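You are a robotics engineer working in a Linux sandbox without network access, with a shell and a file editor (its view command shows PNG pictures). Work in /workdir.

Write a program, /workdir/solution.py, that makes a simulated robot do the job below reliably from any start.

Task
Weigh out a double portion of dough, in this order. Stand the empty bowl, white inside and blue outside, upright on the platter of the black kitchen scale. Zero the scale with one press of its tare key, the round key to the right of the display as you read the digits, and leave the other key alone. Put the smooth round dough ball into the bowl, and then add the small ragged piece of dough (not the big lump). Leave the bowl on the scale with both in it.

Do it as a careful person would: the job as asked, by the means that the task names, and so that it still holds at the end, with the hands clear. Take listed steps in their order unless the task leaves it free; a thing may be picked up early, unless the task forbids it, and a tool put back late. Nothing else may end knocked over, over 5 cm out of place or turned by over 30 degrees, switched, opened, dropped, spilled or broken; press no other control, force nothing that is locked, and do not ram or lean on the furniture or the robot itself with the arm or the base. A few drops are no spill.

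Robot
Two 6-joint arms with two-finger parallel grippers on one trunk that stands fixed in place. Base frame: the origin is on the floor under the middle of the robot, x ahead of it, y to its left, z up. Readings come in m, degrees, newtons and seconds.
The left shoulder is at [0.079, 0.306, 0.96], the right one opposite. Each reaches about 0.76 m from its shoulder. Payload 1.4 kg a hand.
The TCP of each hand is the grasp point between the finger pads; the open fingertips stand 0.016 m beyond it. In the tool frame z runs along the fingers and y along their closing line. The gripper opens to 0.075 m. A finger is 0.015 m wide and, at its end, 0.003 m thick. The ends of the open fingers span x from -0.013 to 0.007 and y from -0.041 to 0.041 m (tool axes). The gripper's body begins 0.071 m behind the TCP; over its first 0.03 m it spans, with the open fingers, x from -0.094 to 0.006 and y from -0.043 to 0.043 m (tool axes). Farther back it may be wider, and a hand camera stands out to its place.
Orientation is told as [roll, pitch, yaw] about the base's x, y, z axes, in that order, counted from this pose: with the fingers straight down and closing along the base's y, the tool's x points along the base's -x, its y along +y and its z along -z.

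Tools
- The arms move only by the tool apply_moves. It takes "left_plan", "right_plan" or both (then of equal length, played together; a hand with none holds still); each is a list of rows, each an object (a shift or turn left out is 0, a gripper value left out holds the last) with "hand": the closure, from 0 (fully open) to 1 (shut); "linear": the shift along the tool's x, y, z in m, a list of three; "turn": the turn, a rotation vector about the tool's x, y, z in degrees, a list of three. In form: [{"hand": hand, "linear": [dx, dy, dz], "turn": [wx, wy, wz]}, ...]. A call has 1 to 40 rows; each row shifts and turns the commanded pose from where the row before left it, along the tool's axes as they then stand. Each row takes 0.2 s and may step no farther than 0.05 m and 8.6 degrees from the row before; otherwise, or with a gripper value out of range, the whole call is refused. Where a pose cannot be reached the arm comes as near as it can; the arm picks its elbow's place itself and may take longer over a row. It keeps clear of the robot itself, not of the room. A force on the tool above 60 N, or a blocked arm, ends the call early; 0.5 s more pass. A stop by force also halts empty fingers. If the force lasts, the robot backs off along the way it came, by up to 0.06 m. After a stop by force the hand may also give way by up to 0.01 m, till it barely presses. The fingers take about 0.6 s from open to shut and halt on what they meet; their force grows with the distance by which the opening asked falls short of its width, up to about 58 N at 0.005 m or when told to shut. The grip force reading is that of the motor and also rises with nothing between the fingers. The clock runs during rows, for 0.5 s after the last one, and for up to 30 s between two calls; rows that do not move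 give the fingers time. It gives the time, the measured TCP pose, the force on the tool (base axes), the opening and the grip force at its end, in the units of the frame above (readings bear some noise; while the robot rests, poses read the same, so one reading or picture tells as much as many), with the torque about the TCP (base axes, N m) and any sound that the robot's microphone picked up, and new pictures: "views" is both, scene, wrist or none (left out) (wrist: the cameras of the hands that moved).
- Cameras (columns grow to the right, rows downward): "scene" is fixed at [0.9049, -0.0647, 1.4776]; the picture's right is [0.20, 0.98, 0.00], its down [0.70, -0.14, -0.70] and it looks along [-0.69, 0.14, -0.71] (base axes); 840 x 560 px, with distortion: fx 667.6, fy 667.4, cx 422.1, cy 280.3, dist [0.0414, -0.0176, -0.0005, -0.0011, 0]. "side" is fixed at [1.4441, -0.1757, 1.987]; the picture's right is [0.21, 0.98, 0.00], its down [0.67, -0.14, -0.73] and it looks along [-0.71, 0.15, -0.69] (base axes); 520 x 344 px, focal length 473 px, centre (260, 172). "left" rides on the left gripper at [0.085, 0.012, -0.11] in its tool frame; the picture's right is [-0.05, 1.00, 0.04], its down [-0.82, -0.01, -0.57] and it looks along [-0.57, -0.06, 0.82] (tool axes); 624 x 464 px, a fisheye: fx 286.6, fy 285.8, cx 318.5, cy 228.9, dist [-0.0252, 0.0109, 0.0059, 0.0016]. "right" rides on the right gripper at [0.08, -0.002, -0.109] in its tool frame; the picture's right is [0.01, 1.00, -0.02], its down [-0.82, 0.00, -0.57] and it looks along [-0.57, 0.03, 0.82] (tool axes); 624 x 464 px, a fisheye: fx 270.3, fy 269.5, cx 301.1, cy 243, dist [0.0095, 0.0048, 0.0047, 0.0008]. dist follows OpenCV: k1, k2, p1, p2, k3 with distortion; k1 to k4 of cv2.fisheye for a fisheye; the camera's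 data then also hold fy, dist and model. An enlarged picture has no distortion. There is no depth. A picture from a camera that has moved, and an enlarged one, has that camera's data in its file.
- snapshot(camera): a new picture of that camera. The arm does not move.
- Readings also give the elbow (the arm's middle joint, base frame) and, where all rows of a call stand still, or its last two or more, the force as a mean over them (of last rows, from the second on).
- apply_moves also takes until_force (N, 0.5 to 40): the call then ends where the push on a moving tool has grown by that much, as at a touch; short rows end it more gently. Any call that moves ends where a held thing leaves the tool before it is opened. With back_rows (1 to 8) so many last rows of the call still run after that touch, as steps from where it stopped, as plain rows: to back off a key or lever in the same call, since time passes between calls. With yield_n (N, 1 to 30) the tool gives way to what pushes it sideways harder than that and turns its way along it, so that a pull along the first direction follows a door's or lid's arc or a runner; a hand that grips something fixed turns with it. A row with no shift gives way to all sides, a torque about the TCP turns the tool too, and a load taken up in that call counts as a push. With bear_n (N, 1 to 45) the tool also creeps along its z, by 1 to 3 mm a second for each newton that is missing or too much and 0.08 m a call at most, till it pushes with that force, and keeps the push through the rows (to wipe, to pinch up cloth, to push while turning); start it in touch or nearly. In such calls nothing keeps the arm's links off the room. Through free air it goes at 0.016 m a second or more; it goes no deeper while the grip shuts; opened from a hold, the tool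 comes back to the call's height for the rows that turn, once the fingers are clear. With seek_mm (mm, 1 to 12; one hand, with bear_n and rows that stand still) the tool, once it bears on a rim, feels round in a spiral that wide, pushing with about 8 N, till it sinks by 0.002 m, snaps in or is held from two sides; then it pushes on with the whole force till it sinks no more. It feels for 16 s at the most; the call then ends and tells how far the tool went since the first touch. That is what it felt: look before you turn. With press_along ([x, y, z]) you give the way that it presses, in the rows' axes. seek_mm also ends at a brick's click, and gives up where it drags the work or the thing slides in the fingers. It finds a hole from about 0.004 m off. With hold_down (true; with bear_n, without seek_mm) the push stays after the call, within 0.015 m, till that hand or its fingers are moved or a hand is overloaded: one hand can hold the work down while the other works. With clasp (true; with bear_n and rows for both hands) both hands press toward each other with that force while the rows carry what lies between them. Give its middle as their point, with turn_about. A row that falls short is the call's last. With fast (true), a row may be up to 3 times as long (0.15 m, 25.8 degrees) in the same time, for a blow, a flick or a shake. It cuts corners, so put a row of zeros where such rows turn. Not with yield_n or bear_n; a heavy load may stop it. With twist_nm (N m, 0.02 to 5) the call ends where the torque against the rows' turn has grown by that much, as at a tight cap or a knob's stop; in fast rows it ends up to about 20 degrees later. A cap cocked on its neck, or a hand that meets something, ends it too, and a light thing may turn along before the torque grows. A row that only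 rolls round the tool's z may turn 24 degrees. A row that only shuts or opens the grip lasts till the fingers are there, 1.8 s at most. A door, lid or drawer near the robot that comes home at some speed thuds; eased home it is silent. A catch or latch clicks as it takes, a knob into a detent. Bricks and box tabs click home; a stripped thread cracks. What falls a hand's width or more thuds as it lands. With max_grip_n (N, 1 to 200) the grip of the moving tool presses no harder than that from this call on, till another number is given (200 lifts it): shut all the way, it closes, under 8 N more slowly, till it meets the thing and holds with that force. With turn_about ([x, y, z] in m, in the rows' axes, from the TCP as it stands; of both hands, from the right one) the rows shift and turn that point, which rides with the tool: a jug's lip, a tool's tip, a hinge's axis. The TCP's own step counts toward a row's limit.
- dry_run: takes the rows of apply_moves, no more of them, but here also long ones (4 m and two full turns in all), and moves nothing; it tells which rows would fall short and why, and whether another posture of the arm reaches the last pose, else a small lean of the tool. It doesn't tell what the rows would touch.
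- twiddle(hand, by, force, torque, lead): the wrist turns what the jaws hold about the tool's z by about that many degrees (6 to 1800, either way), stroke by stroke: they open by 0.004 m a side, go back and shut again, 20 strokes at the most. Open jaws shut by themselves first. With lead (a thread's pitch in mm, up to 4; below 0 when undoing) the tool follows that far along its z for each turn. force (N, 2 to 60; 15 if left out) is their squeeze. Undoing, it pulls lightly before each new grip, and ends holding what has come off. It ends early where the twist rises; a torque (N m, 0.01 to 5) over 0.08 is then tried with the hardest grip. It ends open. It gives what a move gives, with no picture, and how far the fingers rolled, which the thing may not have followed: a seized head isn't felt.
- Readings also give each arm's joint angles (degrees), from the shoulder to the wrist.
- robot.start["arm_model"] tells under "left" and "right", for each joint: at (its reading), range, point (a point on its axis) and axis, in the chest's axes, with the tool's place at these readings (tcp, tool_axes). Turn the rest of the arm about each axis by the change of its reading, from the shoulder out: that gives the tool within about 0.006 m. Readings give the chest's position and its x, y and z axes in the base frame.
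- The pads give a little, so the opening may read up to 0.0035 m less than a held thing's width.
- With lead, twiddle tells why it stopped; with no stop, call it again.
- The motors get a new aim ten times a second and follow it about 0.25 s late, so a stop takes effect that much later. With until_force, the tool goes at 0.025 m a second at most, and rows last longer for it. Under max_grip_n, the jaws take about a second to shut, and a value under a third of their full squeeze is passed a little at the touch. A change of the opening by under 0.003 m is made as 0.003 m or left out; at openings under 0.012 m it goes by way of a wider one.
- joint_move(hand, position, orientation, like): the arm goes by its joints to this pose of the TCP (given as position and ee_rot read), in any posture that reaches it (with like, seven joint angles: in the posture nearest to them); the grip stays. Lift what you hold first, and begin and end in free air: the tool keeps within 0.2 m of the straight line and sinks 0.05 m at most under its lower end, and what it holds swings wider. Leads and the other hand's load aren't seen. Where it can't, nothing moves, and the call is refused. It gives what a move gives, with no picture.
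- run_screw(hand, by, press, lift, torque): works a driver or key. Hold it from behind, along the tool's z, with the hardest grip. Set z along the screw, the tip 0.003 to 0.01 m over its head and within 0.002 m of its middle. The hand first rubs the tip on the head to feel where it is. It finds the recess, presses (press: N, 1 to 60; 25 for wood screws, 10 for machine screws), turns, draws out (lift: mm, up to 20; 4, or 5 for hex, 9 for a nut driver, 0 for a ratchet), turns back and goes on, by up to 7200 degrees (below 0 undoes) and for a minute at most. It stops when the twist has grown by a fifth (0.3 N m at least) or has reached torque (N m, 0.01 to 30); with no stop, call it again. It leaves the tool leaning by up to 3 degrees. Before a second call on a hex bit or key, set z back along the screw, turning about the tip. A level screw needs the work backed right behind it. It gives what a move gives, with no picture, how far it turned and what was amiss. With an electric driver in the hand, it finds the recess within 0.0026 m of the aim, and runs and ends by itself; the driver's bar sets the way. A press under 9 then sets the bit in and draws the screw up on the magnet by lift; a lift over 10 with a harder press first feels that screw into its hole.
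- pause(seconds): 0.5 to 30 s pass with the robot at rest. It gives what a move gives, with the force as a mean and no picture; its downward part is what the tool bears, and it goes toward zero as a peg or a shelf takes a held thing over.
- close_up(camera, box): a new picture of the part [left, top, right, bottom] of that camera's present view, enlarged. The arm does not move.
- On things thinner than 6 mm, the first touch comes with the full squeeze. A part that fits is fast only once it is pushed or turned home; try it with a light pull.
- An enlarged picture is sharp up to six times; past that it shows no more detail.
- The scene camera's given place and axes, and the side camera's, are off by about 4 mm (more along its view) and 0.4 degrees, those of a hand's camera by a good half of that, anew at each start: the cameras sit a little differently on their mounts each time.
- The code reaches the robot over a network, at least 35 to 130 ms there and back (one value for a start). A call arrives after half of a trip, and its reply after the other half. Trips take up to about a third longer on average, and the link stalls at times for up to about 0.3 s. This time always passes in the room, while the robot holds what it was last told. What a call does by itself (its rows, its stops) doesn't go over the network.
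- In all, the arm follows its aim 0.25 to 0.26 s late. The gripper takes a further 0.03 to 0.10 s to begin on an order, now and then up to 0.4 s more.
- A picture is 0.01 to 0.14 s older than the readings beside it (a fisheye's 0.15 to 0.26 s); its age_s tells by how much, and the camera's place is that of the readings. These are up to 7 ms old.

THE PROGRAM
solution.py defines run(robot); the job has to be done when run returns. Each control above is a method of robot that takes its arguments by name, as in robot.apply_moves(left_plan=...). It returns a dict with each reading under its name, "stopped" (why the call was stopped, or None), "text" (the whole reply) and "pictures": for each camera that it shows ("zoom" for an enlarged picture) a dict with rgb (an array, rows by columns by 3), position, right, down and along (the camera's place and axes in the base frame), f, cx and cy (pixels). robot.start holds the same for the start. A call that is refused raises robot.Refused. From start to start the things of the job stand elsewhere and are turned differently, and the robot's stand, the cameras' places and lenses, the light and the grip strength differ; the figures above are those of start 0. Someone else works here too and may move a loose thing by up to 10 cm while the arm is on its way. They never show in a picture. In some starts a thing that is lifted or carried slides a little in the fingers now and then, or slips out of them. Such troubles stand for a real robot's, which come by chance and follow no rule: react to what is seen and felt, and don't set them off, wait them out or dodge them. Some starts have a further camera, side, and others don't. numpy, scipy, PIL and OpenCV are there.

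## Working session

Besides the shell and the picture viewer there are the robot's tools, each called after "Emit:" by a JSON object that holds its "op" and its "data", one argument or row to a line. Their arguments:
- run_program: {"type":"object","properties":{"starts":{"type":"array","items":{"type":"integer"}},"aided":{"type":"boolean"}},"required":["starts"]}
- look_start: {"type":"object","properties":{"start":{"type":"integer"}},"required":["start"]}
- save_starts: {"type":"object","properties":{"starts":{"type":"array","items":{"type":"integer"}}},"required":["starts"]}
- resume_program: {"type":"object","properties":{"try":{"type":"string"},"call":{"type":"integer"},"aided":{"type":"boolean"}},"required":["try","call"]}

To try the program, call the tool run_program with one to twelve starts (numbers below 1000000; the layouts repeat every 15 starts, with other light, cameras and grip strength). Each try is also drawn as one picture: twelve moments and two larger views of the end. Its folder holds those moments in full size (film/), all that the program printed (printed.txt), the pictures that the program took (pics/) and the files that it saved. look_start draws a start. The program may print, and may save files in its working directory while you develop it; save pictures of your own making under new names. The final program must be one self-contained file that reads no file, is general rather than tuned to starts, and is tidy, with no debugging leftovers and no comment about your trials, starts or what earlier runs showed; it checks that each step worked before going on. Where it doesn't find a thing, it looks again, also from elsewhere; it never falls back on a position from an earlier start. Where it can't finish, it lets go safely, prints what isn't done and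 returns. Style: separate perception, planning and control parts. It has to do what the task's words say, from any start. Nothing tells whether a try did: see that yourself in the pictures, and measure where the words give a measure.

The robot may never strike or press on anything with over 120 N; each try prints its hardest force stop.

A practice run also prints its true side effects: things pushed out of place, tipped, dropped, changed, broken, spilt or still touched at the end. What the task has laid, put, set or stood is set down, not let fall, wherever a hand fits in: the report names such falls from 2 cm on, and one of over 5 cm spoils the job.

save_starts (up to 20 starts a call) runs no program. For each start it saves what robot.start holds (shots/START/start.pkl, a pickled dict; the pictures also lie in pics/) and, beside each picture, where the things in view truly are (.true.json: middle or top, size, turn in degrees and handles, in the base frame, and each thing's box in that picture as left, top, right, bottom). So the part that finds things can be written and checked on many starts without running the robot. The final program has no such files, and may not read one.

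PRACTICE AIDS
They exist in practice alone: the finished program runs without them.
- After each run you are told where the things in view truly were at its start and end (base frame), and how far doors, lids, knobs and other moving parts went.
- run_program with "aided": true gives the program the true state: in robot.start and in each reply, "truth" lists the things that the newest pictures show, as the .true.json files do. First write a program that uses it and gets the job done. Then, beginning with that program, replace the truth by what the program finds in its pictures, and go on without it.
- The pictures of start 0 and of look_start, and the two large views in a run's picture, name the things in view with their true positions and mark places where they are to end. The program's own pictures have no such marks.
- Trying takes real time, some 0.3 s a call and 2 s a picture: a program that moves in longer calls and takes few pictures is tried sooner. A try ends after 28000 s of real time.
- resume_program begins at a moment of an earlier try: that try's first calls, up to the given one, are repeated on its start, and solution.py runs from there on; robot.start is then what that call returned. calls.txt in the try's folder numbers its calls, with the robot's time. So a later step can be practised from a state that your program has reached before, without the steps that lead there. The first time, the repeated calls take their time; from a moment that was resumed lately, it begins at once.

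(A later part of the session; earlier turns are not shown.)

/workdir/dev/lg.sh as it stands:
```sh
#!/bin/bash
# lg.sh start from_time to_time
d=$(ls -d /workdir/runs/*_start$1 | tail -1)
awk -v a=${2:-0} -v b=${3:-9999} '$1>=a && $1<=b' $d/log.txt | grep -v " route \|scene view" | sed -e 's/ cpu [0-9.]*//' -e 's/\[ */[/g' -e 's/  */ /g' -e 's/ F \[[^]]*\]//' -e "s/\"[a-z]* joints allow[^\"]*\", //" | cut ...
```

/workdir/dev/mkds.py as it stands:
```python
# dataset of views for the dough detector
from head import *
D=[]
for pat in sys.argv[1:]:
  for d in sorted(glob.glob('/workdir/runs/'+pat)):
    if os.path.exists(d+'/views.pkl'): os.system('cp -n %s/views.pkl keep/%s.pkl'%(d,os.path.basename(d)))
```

```bash
cd /workdir/dev && python mkds.py '024*'; ./lg.sh 29 88 205 | grep -v " look \|arrived\|grip\|plan look\|==" | cut -c1-150 | head -48
```

```text
 89.4 #82 find bowl hand [331.5 133.7 810.6] err [0.5 0.7 36.6] score 1.00
 89.4 #82 find scale hand [244.1 205.1 736.6] err [1.1 2.1 2.6] score 1.80
 89.4 #82 find bowl hand [331.5 133.7 810.6] err [0.5 0.7 36.6] score 1.00
 89.4 #82 contents 0 0
 89.4 #82 one_digit True
 95.3 #86 find ball hand [136.3 280.9 727.1] err [0.3 -0.1 2.1] score 1.93
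 98.0 #87 plan 0.005 [2 57 124 63 -8 -87] ypr [89 -4 63] clear [19 11 74 20 33 16 17 15 28 62]
101.4 #89 at tip [153.9 286.5 42.3] miss [0.6 -0.7 0.7] ball [0.136, 0.281, 0.725]
102.2 #90 plan 0.005 [3 56 124 62 -8 -85] ypr [88 -2 62] clear [20 12 73 23 36 17 17 11 30 65]
104.4 #92 at tip [144.6 287. 38. ] miss [-3.5 -0.2 0.4] ball [0.136, 0.281, 0.725]
105.4 #94 at tip [146.6 287.9 36.5] miss [-1.7 0.7 -0.8] ball [0.136, 0.281, 0.725]
107.3 #96 at tip [128.9 287.1 36.9] miss [0.8 -0. 1.5] ball [0.136, 0.281, 0.725]
107.3 #97 DRY left hand would fall short: row 1 (row 1: the arm would meet the robot's body; short by 0.005 m and 1.0 degrees; another posture of the 
108.2 #98 at tip [128.9 287.1 36.9] miss [0.8 -0. 7.5] ball [0.136, 0.281, 0.725]
109.2 #100 at tip [130.7 288.2 32. ] miss [2.5 1.2 2.8] ball [0.136, 0.282, 0.724]
110.3 #102 at tip [126.1 287.3 31.3] miss [-2. 0.2 1.8] ball [0.134, 0.282, 0.724]
111.3 #104 at tip [130.8 287.6 28.6] miss [2.5 0.5 -0.8] ball [0.135, 0.282, 0.723]
113.0 #106 at tip [141.6 287.1 28.9] miss [1. 0. 2.4] ball [0.137, 0.282, 0.724]
114.0 #108 at tip [140.4 286.6 26.5] miss [-0.2 -0.5 -0. ] ball [0.136, 0.281, 0.724]
116.1 #110 truth moved cereal bowl [0.338, 0.13, 0.774] 0
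116.1 #110 at tip [161.6 288.3 24.2] miss [-2. 1.1 -0.4] ball [0.136, 0.281, 0.724]
117.3 #112 at tip [164.2 288.3 24.1] miss [0.5 1.1 -0.4] ball [0.136, 0.281, 0.724]
119.1 #114 at tip [163.2 286.1 41.5] miss [-0. -1. 0.3] ball [0.136, 0.281, 0.724]
126.1 #118 find ball hand [136.8 280.7 727.1] err [0.8 -0.3 3.1] score 1.92
128.9 #119 plan 0.005 [3 58 123 64 -8 -88] ypr [90 -4 64] clear [16 10 76 20 34 15 16 16 26 59]
132.5 #121 at tip [156.4 288.8 41.9] miss [2.7 1.7 -0. ] ball [0.136, 0.281, 0.724]
133.6 #123 at tip [152.5 287.8 43.5] miss [-1.1 0.7 1.5] ball [0.136, 0.281, 0.724]
134.4 #124 plan 0.005 [3 59 123 65 -8 -88] ypr [90 -4 66] clear [12 9 76 20 34 15 14 13 24 56]
136.2 #126 at tip [147.8 287.3 39.8] miss [-0.9 0.3 1.7] ball [0.136, 0.281, 0.724]
136.2 #127 DRY left hand would fall short: row 6 (row 6: the arm would meet the robot's body; short by 0.003 m and 0.0 degrees; no clear posture reach
137.8 #128 at tip [132. 287.1 39.1] miss [3.3 0.2 2.9] ball [0.136, 0.281, 0.724]
137.8 #129 DRY left hand would fall short: row 2 (row 2: the arm would meet the robot's body; short by 0.004 m and 1.0 degrees; no clear posture reach
138.7 #130 at tip [132. 287. 39.1] miss [3.3 0.1 2.9] ball [0.136, 0.281, 0.724]
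138.7 #131 DRY left hand would fall short: row 2 (row 2: the arm would meet the robot's body; short by 0.004 m and 1.0 degrees; no clear posture reach
139.6 #132 at tip [132. 287. 39.1] miss [3.3 0.1 2.9] ball [0.136, 0.281, 0.724]
139.6 #133 DRY left hand would fall short: row 2 (row 2: the arm would meet the robot's body; short by 0.004 m and 1.0 degrees; no clear posture reach
140.4 #134 at tip [132. 287. 39.1] miss [3.3 0.1 2.9] ball [0.136, 0.281, 0.724]
140.4 #135 DRY left hand would fall short: row 1 (row 1: the arm would meet the robot's body; short by 0.005 m and 1.0 degrees; another posture of the
141.3 #136 at tip [132. 287. 39.1] miss [3.3 0.1 10.4] ball [0.136, 0.281, 0.724]
142.5 #138 at tip [132. 287. 30.3] miss [3. 0. 2.2] ball [0.136, 0.281, 0.724]
143.6 #140 at tip [129.4 287.1 28.5] miss [0.6 0.2 0.2] ball [0.134, 0.281, 0.723]
145.2 #142 truth moved dough ball [0.142, 0.282, 0.725] None
145.2 #142 at tip [144.7 287.7 26.4] miss [3.3 0.7 1.1] ball [0.142, 0.282, 0.725]
146.3 #144 truth moved dough ball [0.14, 0.282, 0.723] None
146.3 #144 at tip [140.7 287.9 26.2] miss [-0.5 0.9 0.6] ball [0.14, 0.282, 0.723]
148.9 #146 at tip [166.1 288.3 19.7] miss [1.8 1.3 -3.6] ball [0.138, 0.282, 0.724]
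149.9 #148 at tip [164.3 287.1 23. ] miss [0.1 0.2 -0.6] ball [0.138, 0.282, 0.724]
151.8 #150 at tip [162.3 286.6 40.7] miss [-1.5 -0.4 -1.2] ball [0.138, 0.282, 0.724]
```

```bash
cd /workdir/dev && ./lg.sh 44 88 650 | grep "truth moved dough\|find ball\|PRINT\|plan take\|contents\|find piece" | cut -c1-130 | head -50
```

```text
 95.7 #90 contents 0 0
100.9 #94 find ball hand [135.2 281.2 724.7] err [-0.8 0.2 -0.3] score 1.94
115.6 #108 truth moved dough ball [0.14, 0.282, 0.724] None
117.6 #110 truth moved dough ball [0.136, 0.281, 0.724] None
126.1 #116 find ball hand [136.4 281.7 724.7] err [0.4 0.7 0.7] score 1.94
141.6 #130 truth moved dough ball [0.141, 0.282, 0.724] None
145.6 #136 truth moved dough ball [0.138, 0.281, 0.724] None
154.1 #142 find ball hand [138.1 281.7 724.7] err [0.1 0.7 0.7] score 1.94
154.1 #142 plan take the dough ball [-4 48 132 39 0 -12] ypr [16 38 10] clear [0 2 18 2 25 43 6 0 0 0 105]
154.1 #142 plan take the dough ball [-4 48 132 39 0 -12] ypr [16 38 10] clear [0 2 18 2 25 43 6 0 0 0 105]
161.2 #147 find ball hand NONE
161.2 #148 find ball scene NONE
161.2 #148 PRINT Trouble: there is no room for the hand to take the dough ball.
170.9 #155 contents 0 0
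175.8 #158 contents 0 0
182.5 #161 contents 0 0
182.5 #162 find ball scene [138.7 279.9 724.7] err [0.7 -1.1 0.7] score 1.89
189.1 #166 find ball hand [138.2 281.6 724.7] err [0.2 0.6 0.7] score 1.94
204.6 #180 truth moved dough ball [0.144, 0.282, 0.725] None
207.8 #184 truth moved dough ball [0.158, 0.275, 0.727] None
209.7 #186 truth moved dough ball [0.149, 0.262, 0.724] None
218.4 #190 find ball hand [148.7 262.9 724.7] err [0.7 0.9 0.7] score 1.94
218.4 #190 plan take the dough ball [1 45 136 36 5 -26] ypr [38 34 14] clear [1 7 37 21 44 75 6 6 6 5 97]
218.4 #190 plan take the dough ball [1 45 136 36 5 -26] ypr [38 34 14] clear [1 7 37 21 44 75 6 6 6 5 97]
225.3 #193 find ball hand NONE
225.3 #194 find ball scene [149. 261. 724.7] err [1. -1. 0.7] score 1.90
225.3 #194 plan take the dough ball [0 42 138 34 5 -25] ypr [36 33 12] clear [1 6 32 21 43 75 6 8 1 9 92]
241.8 #210 truth moved dough ball [0.161, 0.265, 0.724] None
242.5 #211 find ball hand [161.5 265.3 724.7] err [0.5 0.3 0.7] score 1.90
242.5 #211 PRINT Trouble: the dough ball stayed on the table.
251.0 #218 contents 0 0
255.8 #221 contents 0 0
262.3 #224 contents 0 0
262.3 #225 find ball scene [162.5 262.8 724.7] err [1.5 -2.2 0.7] score 1.82
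269.1 #229 find ball hand [161.3 265.4 724.7] err [0.3 0.4 0.7] score 1.89
269.1 #229 plan take the dough ball [4 42 137 33 6 -26] ypr [39 32 10] clear [1 8 36 24 46 84 6 9 10 11 94]
269.1 #229 plan take the dough ball [4 42 137 33 6 -26] ypr [39 32 10] clear [1 8 36 24 46 84 6 9 10 11 94]
274.0 #232 find ball hand NONE
274.0 #233 find ball scene [162.6 261.6 724.7] err [1.6 -3.4 0.7] score 1.82
274.0 #233 plan take the dough ball [4 42 137 34 6 -25] ypr [39 32 10] clear [1 9 37 25 47 84 6 8 12 11 94]
285.6 #243 truth moved dough ball [0.258, 0.286, 0.781] None
286.4 #244 find ball hand NONE
295.1 #246 truth moved dough ball [0.334, 0.127, 0.834] None
299.3 #249 truth moved dough ball [0.335, 0.125, 0.766] None
301.3 #252 truth moved dough ball [0.346, 0.121, 0.761] None
307.3 #257 contents 869 [342.3 125.2 763.7]
314.1 #261 find piece hand [213. 342.6 721.2] err [-2. 0.6 1.2] score 0.81
314.1 #261 plan take the dough piece [9 45 123 42 -6 9] ypr [4 30 0] clear [3 22 64 26 44 108 163 9 61 21 117]
318.5 #264 find piece hand [212.1 342.7 721.2] err [-2.9 0.7 1.2] score 0.75
318.5 #264 plan take the dough piece [8 45 123 42 -6 9] ypr [2 30 0] clear [3 22 64 24 41 106 160 10 60 21 117]
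```

```bash
cd /workdir/dev; ls; wc -l parts/*; cat parts/00_head.py parts/10_geom.py parts/20_view.py parts/22_hand.py parts/25_reg.py
```

```text
all.py
an.sh
build.sh
cam0.py
cands.pkl
core0.py
debug.py
e1.py
e2.py
e3.py
e4.py
e5.py
ed.py
good1.py
head.py
keep
lg.sh
mkds.py
nd.pkl
nd.py
o0
o1
parts
parts_bak1
sc.pkl
sg.py
si.py
st.py
sur0.pkl
sur1.pkl
sv.py
t_c.py
t_c2.py
t_ch.py
t_col.py
t_col2.py
t_colr.py
t_d3.py
t_det.py
t_det2.py
t_do.py
t_dp.py
t_fin.py
t_fin2.py
t_g.py
t_h.py
t_in.py
t_in2.py
t_j.py
t_nd.py
t_nd2.py
t_nd3.py
t_p.py
t_r.py
t_reach.py
t_reg.py
t_sc.py
t_sc2.py
t_sur.py
t_x.py
t_x2.py
util.py
   47 parts/00_head.py
   61 parts/10_geom.py
   89 parts/20_view.py
   32 parts/22_hand.py
  103 parts/25_reg.py
  376 parts/30_things.py
   37 parts/35_display.py
   79 parts/40_kin.py
  271 parts/50_plan.py
  188 parts/60_arm.py
  459 parts/70_job.py
 1742 total
"""Weigh out a double portion of dough: bowl on the scale, tare, dough ball in, ragged piece in.

Perception finds the hands' true places by matching their pictures to the table's grain in the
scene picture, and the things by their shapes. Planning picks grasps and paths that keep the hand
clear of the robot's own beam and of the things. Control moves the soft arms and checks each step.
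"""
import contextlib
import copy
import itertools
import re
from dataclasses import dataclass, replace

import cv2
import numpy as np
from scipy.linalg import block_diag
from scipy.optimize import least_squares
from scipy.spatial.transform import Rotation

# The robot: the beam that carries both arms, and the fingers (tool frame).
BEAM_LOW, BEAM_HIGH = np.array([-0.08, -0.43, 0.80]), np.array([0.16, 0.43, 0.86])
ROBOT_POSTS = [((0.0, 0.0, 0.0), 0.07), ((0.06, 0.3, 0.86), 0.06), ((0.06, -0.3, 0.86), 0.06)]  # foot, radius
FULL_GAP = 0.075
TIP_Z = 0.016
FINGER_SECTIONS = [(TIP_Z, -0.005, 0.003), (-0.011, -0.026, 0.007), (-0.048, -0.072, 0.022),
                   (-0.053, -0.09, 0.024)]  # z, x of the slanted edge, thickness
FINGER_OUTLINE = [((0.0076, 0.0214, -0.0467), (0.0076, 0.0064, -0.0107)),
                  ((0.0076, 0.0064, -0.0107), (0.0076, 0.0027, 0.0123)),
                  ((-0.0044, 0.0, 0.0133), (-0.0114, -0.0003, 0.0033)),
                  ((-0.0114, -0.0003, 0.0033), (-0.0644, 0.0045, -0.0447))]  # the edges that its camera sees
WORK_MIDDLE = np.array([0.37, 0.1])  # the middle of the space before the robot
SEARCH_SPOTS = [(0.3, 0.3), (0.1, 0.33), (0.3, 0.05), (0.1, 0.12), (0.25, 0.52), (0.4, -0.25), (0.15, -0.15)]

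# Nominal sizes in m. The table's height is only the first guess of a measurement.
TABLE_GUESS = 0.72
BOWL_RADIUS, BOWL_HEIGHT, BOWL_FLOOR, BOWL_FOOT = 0.0745, 0.068, 0.011, 0.033
SCALE_HALF = np.array([0.080, 0.106])
DISPLAY_TO_MIDDLE, DISPLAY_TO_PLATTER = 0.075, 0.103
PLATTER_HEIGHT, KEY_HEIGHT, KEY_RADIUS, KEY_SIDE = 0.028, 0.022, 0.009, 0.047
BALL_RADIUS, PIECE_HEIGHT = 0.0125, 0.018
DISPLAY_STEP = 0.0004  # a pixel of the display's picture

# How things are taken.
PINCH_LEAN, PINCH_DEPTH, PINCH_GAP, BOWL_GRIP_N = np.radians(20), 0.016, 0.04, 60
DOUGH_GRIP_Z, DOUGH_GRIP_N = 0.008, 0.5
DOUGH_GAPS = {"ball": (0.041, 0.021), "piece": (0.05, 0.017)}  # round it, and holding it


# ---------------------------------------------------------------- geometry

UP = np.array([0.0, 0.0, 1.0])
FINGERS_DOWN = np.diag([-1.0, 1.0, -1.0])


def unit(v):
    v = np.asarray(v, float)
    return v / np.linalg.norm(v, axis=-1, keepdims=True)


def norm(v):
    return np.linalg.norm(v, axis=-1)


def rot(axis, angle):
    """Rotation matrices about coordinate axis 0, 1 or 2."""
    angle = np.asarray(angle, float)
    i, j = (axis + 1) % 3, (axis + 2) % 3
    R = np.zeros(angle.shape + (3, 3))
    R[..., axis, axis] = 1
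    R[..., i, i] = R[..., j, j] = np.cos(angle)
    R[..., j, i] = np.sin(angle)
    R[..., i, j] = -np.sin(angle)
    return R


def turn(vector):
    return Rotation.from_rotvec(vector).as_matrix()


def turn_of(R):
    return Rotation.from_matrix(R).as_rotvec()


def turn_between(a, b):
    """The shortest turn that takes the direction a to b."""
    axis = np.cross(a, b)
    return turn(unit(axis + 1e-12) * np.arctan2(norm(axis), a @ b))


def heading(angle):
    """Level unit vectors at these compass angles."""
    angle = np.asarray(angle, float)
    return np.stack([np.cos(angle), np.sin(angle), np.zeros_like(angle)], -1)


def line(a, b, spacing):
    return np.linspace(a, b, int(norm(np.subtract(b, a)) / spacing) + 2)


def box_distance(beyond):
    """The signed distance to a box, from how far a point lies beyond its faces along each axis."""
    return norm(np.maximum(beyond, 0)) + np.minimum(beyond.max(-1), 0)


def combinations(*values):
    """All combinations of the values, as one flat array for each argument."""
    return [grid.ravel() for grid in np.meshgrid(*values, indexing="ij")]


# ---------------------------------------------------------------- perception

def blur(image, sigma):
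    return cv2.GaussianBlur(np.asarray(image, np.float32), (0, 0), sigma)


def disc(radius):
    return cv2.getStructuringElement(cv2.MORPH_ELLIPSE, (2 * int(radius) + 1,) * 2)


class View:
    """A picture together with its camera's lens and place."""

    def __init__(self, picture):
        self.rgb = np.asarray(picture["rgb"], np.float32)
        self.p = np.array(picture["position"], float)
        u, _, vt = np.linalg.svd(np.array([picture[k] for k in ("right", "down", "along")], float).T)
        self.R = u @ vt
        self.focal = np.array([picture["f"], picture.get("fy", picture["f"])], float)
        self.centre = np.array([picture["cx"], picture["cy"]], float) - 0.5
        self.fisheye = picture.get("model") == "fisheye"
        self.dist = np.array(picture.get("dist", np.zeros(5)), float)
        self.size = np.array(self.rgb.shape[1::-1])
        self.free = np.ones(self.rgb.shape[:2], np.uint8)  # 0 where the robot blocks the view
        self.pivot = self.p  # the point whose place is best known: of a hand's camera, the TCP

    def shift(self, change):
        self.p, self.R = self.p + change[:3], turn(change[3:]) @ self.R

    def project(self, points):
        c = (np.asarray(points, float) - self.p) @ self.R
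        k = self.dist
        if self.fisheye:
            r = norm(c[..., :2]) + 1e-12
            t = np.arctan2(r, c[..., 2])
            t2 = t * t
            n = c[..., :2] * (t * (1 + t2 * (k[0] + t2 * (k[1] + t2 * (k[2] + t2 * k[3])))) / r)[..., None]
            seen = t < 1.12
        else:
            n = c[..., :2] / np.maximum(c[..., 2:], 1e-6)
            r2 = (n * n).sum(-1, keepdims=True)
            seen = r2[..., 0] < (1.5 if k.any() else 30.0)
            tangential = k[[3, 2]]
            n = n * (1 + r2 * (k[0] + r2 * (k[1] + r2 * k[4])) + 2 * (n @ tangential)[..., None]) + r2 * tangential
        return np.where(seen[..., None], n * self.focal + self.centre, -1e4)

    def rays(self, pixels):
        n = ((np.asarray(pixels, float) - self.centre) / self.focal).reshape(-1, 1, 2)
        undistort = cv2.fisheye.undistortPoints if self.fisheye else cv2.undistortPoints
        n = undistort(n, np.eye(3), self.dist).reshape(-1, 2)
        return unit(np.c_[n, np.ones(len(n))] @ self.R.T)

    def sample(self, points):
        """The colours at a 2-D array of points, and whether each is in view."""
        uv = self.project(points).astype(np.float32)
        rgb = cv2.remap(self.rgb, uv, None, cv2.INTER_LINEAR, borderMode=cv2.BORDER_REPLICATE)
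        seen = cv2.remap(self.free, uv, None, cv2.INTER_NEAREST) > 0
        return rgb, seen & ~self.behind_beam(points)

    def without(self, points):
        """This view, less the part that a convex body with these points covers."""
        view = copy.copy(self)
        view.free = self.free.copy()
        uv = self.project(points)
        uv = uv[uv[:, 0] > -5e3].astype(np.int32)
        if len(uv) > 2:
            cv2.fillConvexPoly(view.free, cv2.convexHull(uv), 0)
            cv2.polylines(view.free, [cv2.convexHull(uv)], True, 0, 8 if self.fisheye else 2)
        return view

    def behind_beam(self, points):
        way = np.asarray(points, float) - self.p + 1e-9
        margin = 0.005 * self.fisheye
        a, b = (BEAM_LOW - margin - self.p) / way, (BEAM_HIGH + margin - self.p) / way
        return np.maximum(np.minimum(a, b).max(-1), 0) < np.minimum(np.maximum(a, b).min(-1), 1)

    def at_height(self, points, z):
        """Where the lines of sight through these points have the height z."""
        way = np.asarray(points, float) - self.p
        return self.p + way * ((z - self.p[2]) / way[..., 2])[..., None]


def level_grid(centre, half, step):
    """A square of points on the level plane through centre; rows run along y, columns along x."""
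    t = np.arange(-round(half / step), round(half / step) + 1) * step
    x, y = np.meshgrid(t, t)
    return np.asarray(centre, float) + np.stack([x, y, np.zeros_like(x)], -1)


def finger_points(gap, spacing):
    """Points along the edges of both fingers, in the tool frame."""
    rings = np.array([[(x, gap / 2 + y, z) for x, y in ((heel, 0), (0.007, 0), (0.007, thick), (heel, thick))]
                      for z, heel, thick in FINGER_SECTIONS])
    edges = [*zip(rings[:-1].reshape(-1, 3), rings[1:].reshape(-1, 3)), *zip(rings[-1], np.roll(rings[-1], 1, 0))]
    points = np.concatenate([line(a, b, spacing) for a, b in edges])
    return np.r_[points, points * [1, -1, 1]]


def without_gripper(view, gap):
    """A hand view that is placed in the tool frame, less the part that the gripper covers."""
    plate = np.array(list(itertools.product((-0.094, 0.006), (-0.06, 0.06), (-0.058, -0.085, -0.13))))
    for part in (*np.split(finger_points(gap, 0.01), 2), plate):
        view = view.without(part)
    return view


def fit_mount(view, gap):
    """The shift of a hand view (placed in the tool frame) that puts the fingers' outline on their dark edges."""
    half = np.concatenate([np.linspace(a, b, 12) for a, b in FINGER_OUTLINE]) + [0, gap / 2, 0]
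    across = np.sign(half[:, :1]) * [0, 0.0006, 0]
    points, across = np.r_[half, half * [1, -1, 1]], np.r_[across, -across]
    shift = np.zeros(3)
    for step, count in ((0.0015, 7), (0.0007, 3), (0.0003, 3)):
        shifts = shift + step * np.array(list(itertools.product(range(-count, count + 1), repeat=3)))
        outer, inner = (np.log(view.sample(points + side - shifts[:, None])[0].mean(-1) + 10)
                        for side in (across, -across))
        scores = np.tanh((outer - inner) / 0.8).mean(1)
        shift = shifts[scores.argmax()]
    return shift, scores.max()


def grain(view, grid):
    """The pattern of the table's top on a level grid, freed of the lighting, and where it is seen."""
    rgb, seen = view.sample(grid)
    if not seen.any():
        return np.zeros(seen.shape, np.float32), np.zeros(seen.shape, np.float32)
    grey = rgb.mean(-1)
    step = grid[0, 1, 0] - grid[0, 0, 0]
    tone = cv2.medianBlur(grey.astype(np.uint8), 2 * int(0.02 / step) + 1)
    seen &= tone > 0.45 * np.percentile(grey[seen], 85)
    inside = cv2.erode(seen.astype(np.uint8), disc(2)).astype(np.float32)
    level = np.log(grey + 25) * inside
    detail = (blur(level, 1) / (blur(inside, 1) + 1e-4) - blur(level, 4) / (blur(inside, 4) + 1e-4)) * inside
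    return detail / np.sqrt(blur(detail ** 2, 4) + 0.008 ** 2), inside


def grid_flow(view, points):
    """How points of a level plane shift in x and y when the camera shifts and turns: shape (..., 2, 6)."""
    way = points - view.p
    motion = np.concatenate([np.broadcast_to(np.eye(3), way.shape[:-1] + (3, 3)),
                             np.cross(np.eye(3), way[..., None, :])], -2)
    slope = (way[..., :2] / way[..., 2:])[..., None, :]
    return np.swapaxes(motion[..., :2] - slope * motion[..., 2:], -1, -2)


class Table:
    """The table's grain in the scene picture: the map in which the hands' true places are found."""

    def __init__(self, scene):
        self.scene = scene
        self.z = TABLE_GUESS
        self.drift = np.zeros(7)  # corrections so far: the scene camera's shift and turn, the table's height
        self.prior = np.diag(1 / np.array([0.003] * 3 + [0.005] * 3 + [0.03]) ** 2)

    def adopt(self, picture):
        """A later picture of the scene camera, with that camera's corrected place."""
        view = View(picture)
        view.shift(self.drift[:6])
        return view

    def vote(self, view, span):
        """Turns the view by the rotation, up to span about each axis, on which most patches agree."""
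        height = view.p[2] - self.z
        step, half, reach = max(0.002, height / 110), 10, 24
        grid = level_grid([*view.p[:2], self.z], min(2.5 * height, 0.55), step)
        mine, inside = grain(view, grid)
        theirs, known = grain(self.scene, grid)
        theirs = np.pad(theirs, reach)
        t = np.linspace(-span, span, 2 * int(span / 0.013) + 1)
        turns = np.stack(np.meshgrid(t, t, t), -1).reshape(-1, 3)
        moves = np.c_[np.cross(turns, view.p - view.pivot), turns]
        votes = -0.1 * norm(turns)
        for i, j in itertools.product(range(half, len(grid) - half, half), repeat=2):
            patch = np.s_[i - half:i + half + 1, j - half:j + half + 1]
            if inside[patch].mean() > 0.7 and known[patch].any():
                around = theirs[i - half:i + half + 1 + 2 * reach, j - half:j + half + 1 + 2 * reach]
                match = cv2.matchTemplate(around, mine[patch], cv2.TM_CCORR) / mine[patch].size
                match = np.pad(cv2.dilate(np.maximum(match, 0) ** 2, np.ones((3, 3))), 1)
                shift = np.rint(grid_flow(view, grid[i, j]) @ moves.T / step).astype(int)
                column, row = np.clip(shift + reach + 1, 0, 2 * reach + 2)
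                votes += match[row, column]
        view.shift(moves[votes.argmax()])

    def register(self, view, span, survey=False):
        """Moves a hand view to where its grain matches the map; gives the matched area and the place's covariance.

        With survey, the table's height and the scene camera's place are corrected as well."""
        first_p, first_R = view.p.copy(), view.R.copy()
        at_tcp = np.eye(6)
        at_tcp[:3, 3:] = np.cross(np.eye(3), view.pivot - view.p).T
        prior = at_tcp.T @ np.diag(1 / np.array([0.004] * 3 + [0.06] * 3) ** 2) @ at_tcp
        if survey:
            prior = block_diag(prior, self.prior)
        self.vote(view, span)
        for step in [0.005] * 5 + [0.003] * 4 + [0.0018] * 3:
            height = view.p[2] - self.z
            grid = level_grid([*view.p[:2], self.z], min(2.5 * height, 0.45), step)
            (mine, inside), (theirs, known) = grain(view, grid), grain(self.scene, grid)
            match = 2 * blur(mine * theirs, 6) / (blur(mine ** 2 + theirs ** 2, 6) + 0.1) * inside * known
            used = match > 0.3
            points = grid[used]
            weight = 0.05 * np.minimum(2 * match[used] - 0.6, 1) ** 2
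            weight /= 1 + (norm(points - view.p) ** 2 / height / 0.6) ** 2
            flow = grid_flow(view, points)
            drift = np.r_[view.p - first_p, turn_of(view.R @ first_R.T)]
            if survey:
                other = grid_flow(self.scene, points)
                flow = np.concatenate([flow, -other, (other - flow)[..., 2:3]], -1)
                drift = np.r_[drift, self.drift]
            gy, gx = np.gradient((mine + theirs) / 2 / step)
            J = gx[used, None] * flow[:, 0] + gy[used, None] * flow[:, 1]
            information = J.T @ (J * weight[:, None]) + prior
            change = np.linalg.solve(information, J.T @ (weight * (mine - theirs)[used]) - prior @ drift)
            view.shift(change[:6])
            if survey:
                self.correct(change[6:])
        return (match > 0.55).sum() * step ** 2, np.linalg.inv(information[:6, :6])

    def correct(self, change):
        self.drift += change
        self.scene.shift(change[:6])
        self.z += change[6]
```

```bash
cd /workdir/dev; cat parts/30_things.py parts/35_display.py
```

```text
@dataclass
class Bowl:
    rim: np.ndarray  # the middle of the rim
    axis: np.ndarray
    radius: float
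    score: float = 0.0

    @property
    def foot(self):
        return self.rim - BOWL_HEIGHT * self.axis


@dataclass
class Scale:
    display: np.ndarray  # the middle of the display, at the keys' height
    angle: float  # the heading in which the digits are read, from left to right
    score: float = 0.0
    keys_seen: tuple = (False, False)  # whether the other key and the tare key were plainly seen

    def point(self, right, back, up=0.0):
        return self.display + rot(2, self.angle) @ [right, back, up]

    @property
    def tare_key(self):
        return self.point(KEY_SIDE, 0)

    @property
    def platter(self):
        return self.point(0, DISPLAY_TO_PLATTER, PLATTER_HEIGHT - KEY_HEIGHT)

    @property
    def shape(self):
        return np.array([self.point(*corner, up) for corner in scale_outline()[0] for up in (0.0, -0.015)])


@dataclass
class Dough:
    kind: str  # "ball" or "piece"
    middle: np.ndarray
    angle: float  # the heading of its length
    length: float
    width: float
    score: float = 0.0

    @property
    def foot(self):
        return self.middle - (BALL_RADIUS if self.kind == "ball" else PIECE_HEIGHT / 2) * UP

    def extent(self, way):
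        """How wide it is along a direction."""
        along = way @ heading(self.angle)
        return np.sqrt(self.width ** 2 + (self.length ** 2 - self.width ** 2) * along ** 2)


def edge_field(level, seen, sigma, floor):
    """Gradient directions, near unit length where the gradient is well above floor."""
    gy, gx = np.gradient(blur(level, sigma))
    scale = cv2.erode(seen.astype(np.uint8), disc(2)) / (np.hypot(gx, gy) + floor)
    return np.dstack([gx * scale, gy * scale]).astype(np.float32)


def ring_score(field, radius):
    """For each pixel, how much of a circle round it is the edge of something brighter inside (at most 1)."""
    t = np.arange(-int(radius) - 2, int(radius) + 3)
    x, y = np.meshgrid(t, t)
    r = np.hypot(x, y) + 1e-9
    band = np.maximum(0, 1 - np.abs(r - radius))
    return -sum(cv2.filter2D(field[..., k], -1, (band * c / r / band.sum()).astype(np.float32),
                             borderType=cv2.BORDER_CONSTANT) for k, c in enumerate((x, y)))


def peaks(score, apart, floor, most):
    """Row and column of the highest local maxima."""
    score = score.astype(np.float32)
    found = np.argwhere((score >= cv2.dilate(score, np.ones((2 * apart + 1,) * 2))) & (score > floor))
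    return sorted(map(tuple, found), key=lambda at: -score[at])[:most]


def circle_points(middle, axis, radius, count):
    """Points of a circle, and their outward directions."""
    u = unit(np.cross([0, 1, 0], axis))
    a = np.arange(count)[:, None] * 2 * np.pi / count
    outward = np.cos(a) * u + np.sin(a) * np.cross(axis, u)
    return middle + radius * outward, outward


def whiteness(rgb):
    return np.log(rgb.min(-1) + 20)


def fit_rim(view, bowl, held=False):
    """Fits the rim's circle to the edge of the white inside: a standing bowl's place and size, a held one's pose."""
    def model(x):
        if held:
            return Bowl(bowl.rim + x[:3], unit(bowl.axis + np.r_[x[3:], 0] / bowl.radius), bowl.radius)
        return Bowl(bowl.rim + np.r_[x[:2], 0], UP, bowl.radius + x[2])

    def misses(x, rays):
        b = model(x)
        hits = view.p + rays * ((b.rim - view.p) @ b.axis / (rays @ b.axis))[:, None]
        return norm(hits - b.rim) - b.radius

    x = np.zeros(5 if held else 3)
    for reach in (0.016, 0.008, 0.004) if held else (0.008, 0.004):
        b = model(x)
        ring, outward = circle_points(b.rim, b.axis, b.radius, 120)
        strip = ring[:, None] + np.arange(-reach - 0.002, reach + 0.0021, 0.0005)[:, None] * outward[:, None]
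        rgb, seen = view.sample(strip)
        fall = -np.gradient(blur(np.exp(whiteness(rgb)), 1.0), axis=1)[:, 4:-4]
        rows = np.flatnonzero(seen.all(1) & (fall.max(1) > 1.5))
        if len(rows) < 25:
            return None
        rays = unit(strip[rows, fall[rows].argmax(1) + 4] - view.p)
        x = least_squares(lambda x: np.r_[misses(x, rays), 0.1 * x], x, loss="cauchy", f_scale=0.0007,
                          x_scale=0.001).x
    b = model(x)
    b.score = (np.abs(misses(x, rays)) < 0.0015).sum() / max(seen.all(1).sum(), 60)
    return b


def fit_held_rim(view, bowl, pinch):
    """The pose of a held bowl, which may have slid and drooped about the pinch."""
    fits = []
    for droop, slide in itertools.product(np.radians([0, 12, 24]), (0.0, 0.01)):
        sway = turn(droop * unit(np.cross(UP, bowl.rim - pinch)))
        guess = Bowl(pinch + sway @ (bowl.rim - pinch) - slide * UP, sway @ bowl.axis, bowl.radius)
        for _ in range(2):
            guess = fit_rim(view, guess, held=True) or guess
        fits.append(guess)
    return max(fits, key=lambda fit: fit.score - 2 * norm(fit.rim - bowl.rim))


def blueness(view, bowl):
    """How much bluer than the inside the bowl's outside is on the side toward the camera."""
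    toward = np.arctan2(*(view.p - bowl.rim)[1::-1])
    outward = heading(toward + np.linspace(-1.2, 1.2, 25))[:, None]
    depth = np.linspace(0.001, 0.02, 12)[:, None]
    wall, seen = view.sample(bowl.rim + outward * (bowl.radius + 0.001 - 0.2 * depth) - depth * UP)
    inside = view.sample(bowl.rim - outward * 3 * depth)[0]
    tint = [np.log((rgb[..., 2] + 8) / (rgb[..., 0] + 8)) for rgb in (wall, inside)]
    return np.median(tint[0].max(1)[seen.any(1)]) - np.median(tint[1]) if seen.any() else 0.0


def find_bowl(view, stand_z, near, reach):
    """The upright bowl whose foot is at the height stand_z, within reach of near."""
    step = 0.003
    grid = level_grid([*near[:2], stand_z + BOWL_HEIGHT], reach + 0.09, step)
    rgb, seen = view.sample(grid)
    field = edge_field(whiteness(rgb), seen, 1.0, 0.04)
    score = np.max([ring_score(field, size * BOWL_RADIUS / step) for size in (0.95, 1.0, 1.05)], 0)
    score[norm((grid - near)[..., :2]) > reach] = 0
    for at in peaks(score, 8, 0.2, 4):
        bowl = fit_rim(view, Bowl(grid[at], UP, BOWL_RADIUS))
        if bowl and bowl.score > 0.6 and abs(bowl.radius / BOWL_RADIUS - 1) < 0.1:
            from_above = unit(view.p - bowl.rim)[2] > 0.85 or norm((view.p - bowl.rim)[:2]) < 0.15
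            if from_above or blueness(view, bowl) > 0.15:
                return bowl
    return None


def scale_outline():
    """Points of the scale's rounded outline, measured from its display, and their outward directions."""
    a = np.arange(56) * 2 * np.pi / 56
    c = np.stack([np.cos(a), np.sin(a)], -1)
    c /= (c ** 4).sum(-1, keepdims=True) ** 0.25
    return c * SCALE_HALF + [0, DISPLAY_TO_MIDDLE], unit(c ** 3 / SCALE_HALF)


def find_scale(view, table_z, near, reach):
    """The scale whose display is within reach of near: lit digits between two keys, at one end of a dark body."""
    step = 0.002
    grid = level_grid([*near[:2], table_z + KEY_HEIGHT], reach + 0.22, step)
    rgb, seen = view.sample(grid)
    if not seen.any():
        return None
    level = np.log(rgb.mean(-1) + 15)
    strokes = blur(cv2.morphologyEx(level, cv2.MORPH_TOPHAT, disc(3)) * seen, 3.5)
    strokes[norm((grid - near)[..., :2]) > reach] = 0
    keys = cv2.dilate(ring_score(edge_field(level, seen, 0.8, 0.08), KEY_RADIUS / step), np.ones((3, 3)))
    field = edge_field(level, seen, 2.0, 0.04)
    pale = blur(seen & (level > np.percentile(level[seen], 70) - 0.35), 2.0)
    outline, outward = scale_outline()
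    body = np.concatenate([outline[::4] - depth * outward[::4] for depth in (0.015, 0.045)])
    angles = np.radians(np.arange(0, 360, 3))
    turns = rot(2, angles)[:, :2, :2].transpose(0, 2, 1)
    nudges = np.array(list(itertools.product(range(-4, 5), repeat=2)))
    best = None
    for peak in peaks(strokes, 8, 0.1, 10):
        cells = np.array(peak) + nudges

        def values(image, offsets):
            at = cells[:, None, None] + np.rint(offsets @ turns / step).astype(int)[..., ::-1]
            return image[at[..., 0], at[..., 1]]

        score = ((values(field, outline) * (outward @ turns)).sum(-1).mean(-1)
                 + values(keys, np.array([[-KEY_SIDE, 0], [KEY_SIDE, 0]])).mean(-1)
                 + np.minimum(values(strokes, np.zeros((1, 2)))[..., 0], 0.5) - values(pale, body).mean(-1))
        i, k = np.unravel_index(score.argmax(), score.shape)
        if score[i, k] > (best.score if best else 0.75):
            best = Scale(grid[tuple(cells[i])], angles[k], score[i, k])
    if not best:
        return None
    scale = fit_keys(view, best)
    support = outline_support(view, scale)
    return scale if (support > 0.68 and all(scale.keys_seen)) or (support > 0.9 and scale.score > 1.5) else None


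def confirm_scale(view, known):
    """The scale, if it still stands where it was."""
    scale = fit_keys(view, known)
    return scale if outline_support(view, scale) > (0.88, 0.7, 0.4)[sum(scale.keys_seen)] else None


def outline_support(view, scale):
    """The share of the scale's visible outline that has the dark body inside it and the table outside."""
    outline, outward = scale_outline()
    points = np.pad(outline + np.array([-0.007, 0.009, 0.009])[:, None, None] * outward, ((0, 0), (0, 0), (0, 1)))
    points[2, :, 2] = -KEY_HEIGHT
    rgb, seen = view.sample(scale.display + points @ rot(2, scale.angle).T)
    inner, *outer = (np.log(rgb + 10) @ [2, 0, -1])[:, seen.all(0)]
    return (np.max(outer, 0) > inner + 0.25).sum() / max(len(inner), 10)


def fit_keys(view, scale):
    """Sets the scale's place by the round edges of its two keys."""
    step = 0.0004
    found, scores = [], []
    for side in (-KEY_SIDE, KEY_SIDE):
        grid = level_grid(scale.point(side, 0), 0.02, step)
        rgb, seen = view.sample(grid)
        field = edge_field(np.log(rgb.mean(-1) + 60), seen, 1.5, 0.008)
        score = np.max([ring_score(field, size * KEY_RADIUS / step) for size in (0.9, 1.0, 1.1)], 0)
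        score[norm(grid - scale.point(side, 0)) > 0.008] = 0
        scores.append(score.max())
        found.append(grid.reshape(-1, 3)[score.argmax()])
    plain = [score > 0.55 for score in scores]
    if all(plain) and abs(norm(found[1] - found[0]) - 2 * KEY_SIDE) > 0.006:
        plain[np.argmin(scores)] = False
    angle, display = scale.angle, scale.display
    if all(plain):
        angle = np.arctan2(*(found[1] - found[0])[1::-1])
    if plain[1]:
        display = found[1] - KEY_SIDE * heading(angle)
    elif plain[0]:
        display = found[0] + KEY_SIDE * heading(angle)
    return Scale(display, angle, scale.score, tuple(plain))


def facing_grid(view, middle, half, step):
    """A square of points round middle, at right angles to the line of sight."""
    along = unit(middle - view.p)
    right = unit(np.cross(view.R[:, 1], along))
    return middle + level_grid([0, 0, 0], half, step) @ np.array([right, np.cross(along, right), along])


def trace_outline(inside, edges, middle):
    """The closed line round middle that takes in the inside (0 to 1) and keeps to edges; and how well it does."""
    radii, count = np.arange(8, 72), 64
    ways = heading(np.arange(count) * 2 * np.pi / count)[:, :2]
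    inside, edges = (cv2.remap(image, (middle + radii[:, None] * ways[:, None]).astype(np.float32), None,
                               cv2.INTER_LINEAR, borderMode=cv2.BORDER_REPLICATE) for image in (inside, edges))
    edges = np.abs((edges * ways[:, None]).sum(-1))
    gain = 0.5 * np.cumsum(inside - 0.5, axis=1) + edges
    bend = 0.05 * (radii[:, None] - radii) ** 2
    total, back = np.zeros(len(radii)), []
    for k in range(3 * count):
        back.append((total - bend).argmax(1))
        total = (total - bend).max(1) + gain[k % count]
    path = [total.argmax()]
    for links in back[:0:-1]:
        path.append(links[path[-1]])
    path = path[::-1][count:2 * count]
    return middle + radii[path, None] * ways, edges[np.arange(count), path].mean()


def outline_moments(outline):
    """The middle and the covariance of the area within an outline."""
    origin = outline.mean(0)
    m = cv2.moments((outline - origin).astype(np.float32))
    return (origin + np.array([m["m10"], m["m01"]]) / m["m00"],
            np.array([[m["mu20"], m["mu11"]], [m["mu11"], m["mu02"]]]) / m["m00"])


def dough_cues(rgb):
    """Brightness and tint (green against red), each in units of how much the table's wood varies.

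    Dough is brighter than wood in the same light; its tint is mostly higher even in shade."""
    colour = np.log(rgb + 20)
    return np.stack([colour[..., 1] / 0.08, (colour[..., 1] - colour[..., 0]) / 0.01], -1)


def dough_spots(view, table_z, near, reach):
    """Places where something of a portion's size stands out from all round it."""
    grid = level_grid([*near[:2], table_z + 0.011], reach, 0.005)
    view = copy.copy(view)
    view.rgb = blur(view.rgb, 1.8)
    rgb, seen = view.sample(grid)
    along = unit(grid - view.p)
    right = unit(np.cross(view.R[:, 1], along))
    down = np.cross(along, right)
    ring, counts = map(np.array, zip(*(view.sample(grid + 0.03 * (np.cos(a) * right + np.sin(a) * down))
                                       for a in np.radians(range(0, 360, 30)))))
    rises = (dough_cues(rgb) - dough_cues(ring)) * counts[..., None]
    mean, square = ((rises ** k).sum(0) / (counts.sum(0)[..., None] + 0.01) for k in (1, 2))
    score = (np.maximum(mean, 0) / np.sqrt(np.abs(square - mean ** 2) + 1)).sum(-1)
    score *= seen & (counts.sum(0) > 3) & (norm((grid - near)[..., :2]) < reach) & (grid[..., 0] > 0)
    if view.fisheye:
        score *= (along[..., 2] < -0.4) & (norm(grid - view.p) < 0.45)
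    return [grid[at] for at in peaks(blur(score, 1.0), 5, 0.6, 7)]


def is_wood(view, spot, ground):
    """Whether a colour has the hue of the table round this spot."""
    rgb, seen = view.sample(level_grid(spot, 0.18, 0.006))
    rgb = rgb[seen]
    wood = np.median(rgb[rgb[:, 1] >= 0.6 * np.percentile(rgb[:, 1], 80)], 0)
    return np.abs(np.diff(np.log((ground + 20) / (wood + 20)))).max() < 0.1


def examine_dough(view, spot, table_z):
    """The smooth ball or the ragged piece, if one of them lies at this spot."""
    step = 0.0005
    grid = facing_grid(view, spot, 0.044, step)
    rgb, seen = view.sample(grid)
    out = norm(grid - spot)
    around, core = seen & (np.abs(out - 0.033) < 0.005), seen & (out < 0.008)
    if around.sum() < 2000 or core.sum() < 300 or not is_wood(view, spot, np.median(rgb[around], 0)):
        return None
    level = np.log(rgb[..., 1] + 20)
    creases = cv2.morphologyEx(blur(level, 1.2), cv2.MORPH_BLACKHAT, disc(6))
    cues = dough_cues(rgb)
    cues = blur((cues - np.median(cues[around], 0)) * seen[..., None], 2.5)
    rise = np.maximum(np.median(cues[core], 0), 0.1)
    weights = rise ** 2 / (cues[around].var(0) + cues[core].var(0) + 1)
    inside = np.clip(cues / rise, -0.2, 1.2) @ (weights / weights.sum())
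    edges = edge_field(level, seen, 1.5, 0.012)
    middle = np.full(2, len(grid) // 2, float)
    for _ in range(2):
        outline, sharpness = trace_outline(inside, edges, middle)
        middle = outline_moments(outline)[0]
    mask = cv2.fillPoly(np.zeros(level.shape, np.uint8), [outline.astype(np.int32)], 1)
    size = np.sqrt(mask.sum() / np.pi) * step

    radii = BALL_RADIUS * np.linspace(0.88, 1.2, 9)
    field = edge_field(level + 0.03 * cues[..., 1], seen, 1.5, 0.012)
    rings = np.array([ring_score(field, radius / step) for radius in radii]) * (out < 0.012)
    k, i, j = np.unravel_index(rings.argmax(), rings.shape)
    out = norm(grid - grid[i, j]) / radii[k]
    roundness = rings.max() / max(seen[np.abs(out - 1) < 0.15].mean(), 0.75)
    if roundness > (0.68 if size < 0.0165 else 0.8) and creases[out < 0.7].mean() < 0.004:
        return Dough("ball", view.at_height(grid[i, j], table_z + BALL_RADIUS), 0.0, 2 * radii[k], 2 * radii[k],
                     1 + roundness)

    inner, beside = cv2.erode(mask, disc(6)) > 0, cv2.dilate(mask, disc(18)) > cv2.dilate(mask, disc(6))
    score = sharpness - (inside[beside] > 0.5).mean()
    if not (0.0105 < size < 0.022 and score > 0.59 and seen[beside].mean() > 0.65 and weights.sum() > 4
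            and np.median(level[beside]) > np.log(np.percentile(view.rgb[::8, ::8, 1], 80) + 20) - 0.85):
        return None
    ragged = creases[inner].mean() > 0.005 and size > (0.0135 if view.fisheye else 0.012)
    if not ragged and size > 0.016:
        return None
    edge = grid[0, 0] + outline @ np.array([grid[0, 1] - grid[0, 0], grid[1, 0] - grid[0, 0]])
    height = table_z + (PIECE_HEIGHT / 2 if ragged else BALL_RADIUS)
    middle, spread = outline_moments(view.at_height(edge, height)[:, :2])
    smear = (spot - view.p)[:2] / (spot - view.p)[2] * PIECE_HEIGHT / 4
    variances, axes = np.linalg.eigh(spread - np.outer(smear, smear))
    width, length = np.clip(4 * np.sqrt(np.abs(variances)), 0.02, 0.055)
    return Dough("piece" if ragged else "ball", np.r_[middle, height], np.arctan2(*axes[::-1, 1]), length, width, score)


def find_portions(view, table_z, near, reach):
    """The portions of dough within reach of near, the plainest first. A truly round ball scores over 1."""
    spots = [np.r_[near[:2], table_z + 0.011], *dough_spots(view, table_z, near, reach)]
    return sorted(filter(None, (examine_dough(view, spot, table_z) for spot in spots)), key=lambda d: -d.score)


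def read_display(view, scale):
    """The lit strokes as an upright picture with values from 0 to 1, or None where they aren't plainly seen."""
    right, back = np.meshgrid(np.arange(-0.033, 0.033, DISPLAY_STEP), np.arange(0.011, -0.011, -DISPLAY_STEP))
    rgb, seen = view.sample(scale.display + np.stack([right, back, np.zeros_like(right)], -1) @ rot(2, scale.angle).T)
    strokes = cv2.morphologyEx(blur(rgb.mean(-1), 0.8), cv2.MORPH_TOPHAT, disc(8))
    lit = np.percentile(strokes, 98)
    return np.minimum(strokes / lit, 1) if seen.mean() > 0.95 and lit > 25 else None


def shows_one_digit(reading):
    columns = np.sort(reading[5:-5], 0)[-5]
    return np.ptp(np.flatnonzero(columns > 0.55 * columns.max())) * DISPLAY_STEP < 0.037


def reading_change(first, second):
    """How much two readings differ, at the digit where they differ most (0 to 1)."""
    first, second = blur(first, 1.5), blur(second, 1.5)[8:-8, 8:-8]
    column, row = cv2.minMaxLoc(cv2.matchTemplate(first, second, cv2.TM_SQDIFF))[2]
    first = first[row:row + second.shape[0], column:column + second.shape[1]]
    return blur(np.abs(first - second), 1.5).max()


def bowl_contents(view, bowl):
    """Points, 1 mm apart, of what lies in the bowl and is yellower than its inside."""
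    grid = level_grid(bowl.foot + (BOWL_FLOOR + BALL_RADIUS) * UP, 0.06, 0.001)
    rgb, seen = view.sample(grid)
    seen &= norm(view.at_height(grid, bowl.rim[2]) - bowl.rim) < bowl.radius - 0.007
    seen &= norm((grid - bowl.rim)[..., :2]) < 0.055
    if not seen.any():
        return grid[seen]
    colour = np.log(blur(rgb, 1.5) + 8)
    yellow = colour[..., :2].mean(-1) - colour[..., 2]
    yellow = np.where(seen, np.maximum(yellow, np.percentile(yellow[seen], 35)), np.float32(9))
    dough = seen & (cv2.morphologyEx(yellow, cv2.MORPH_TOPHAT, disc(19)) > 0.035)
    return grid[cv2.morphologyEx(dough.astype(np.uint8), cv2.MORPH_OPEN, disc(2)) > 0]
```

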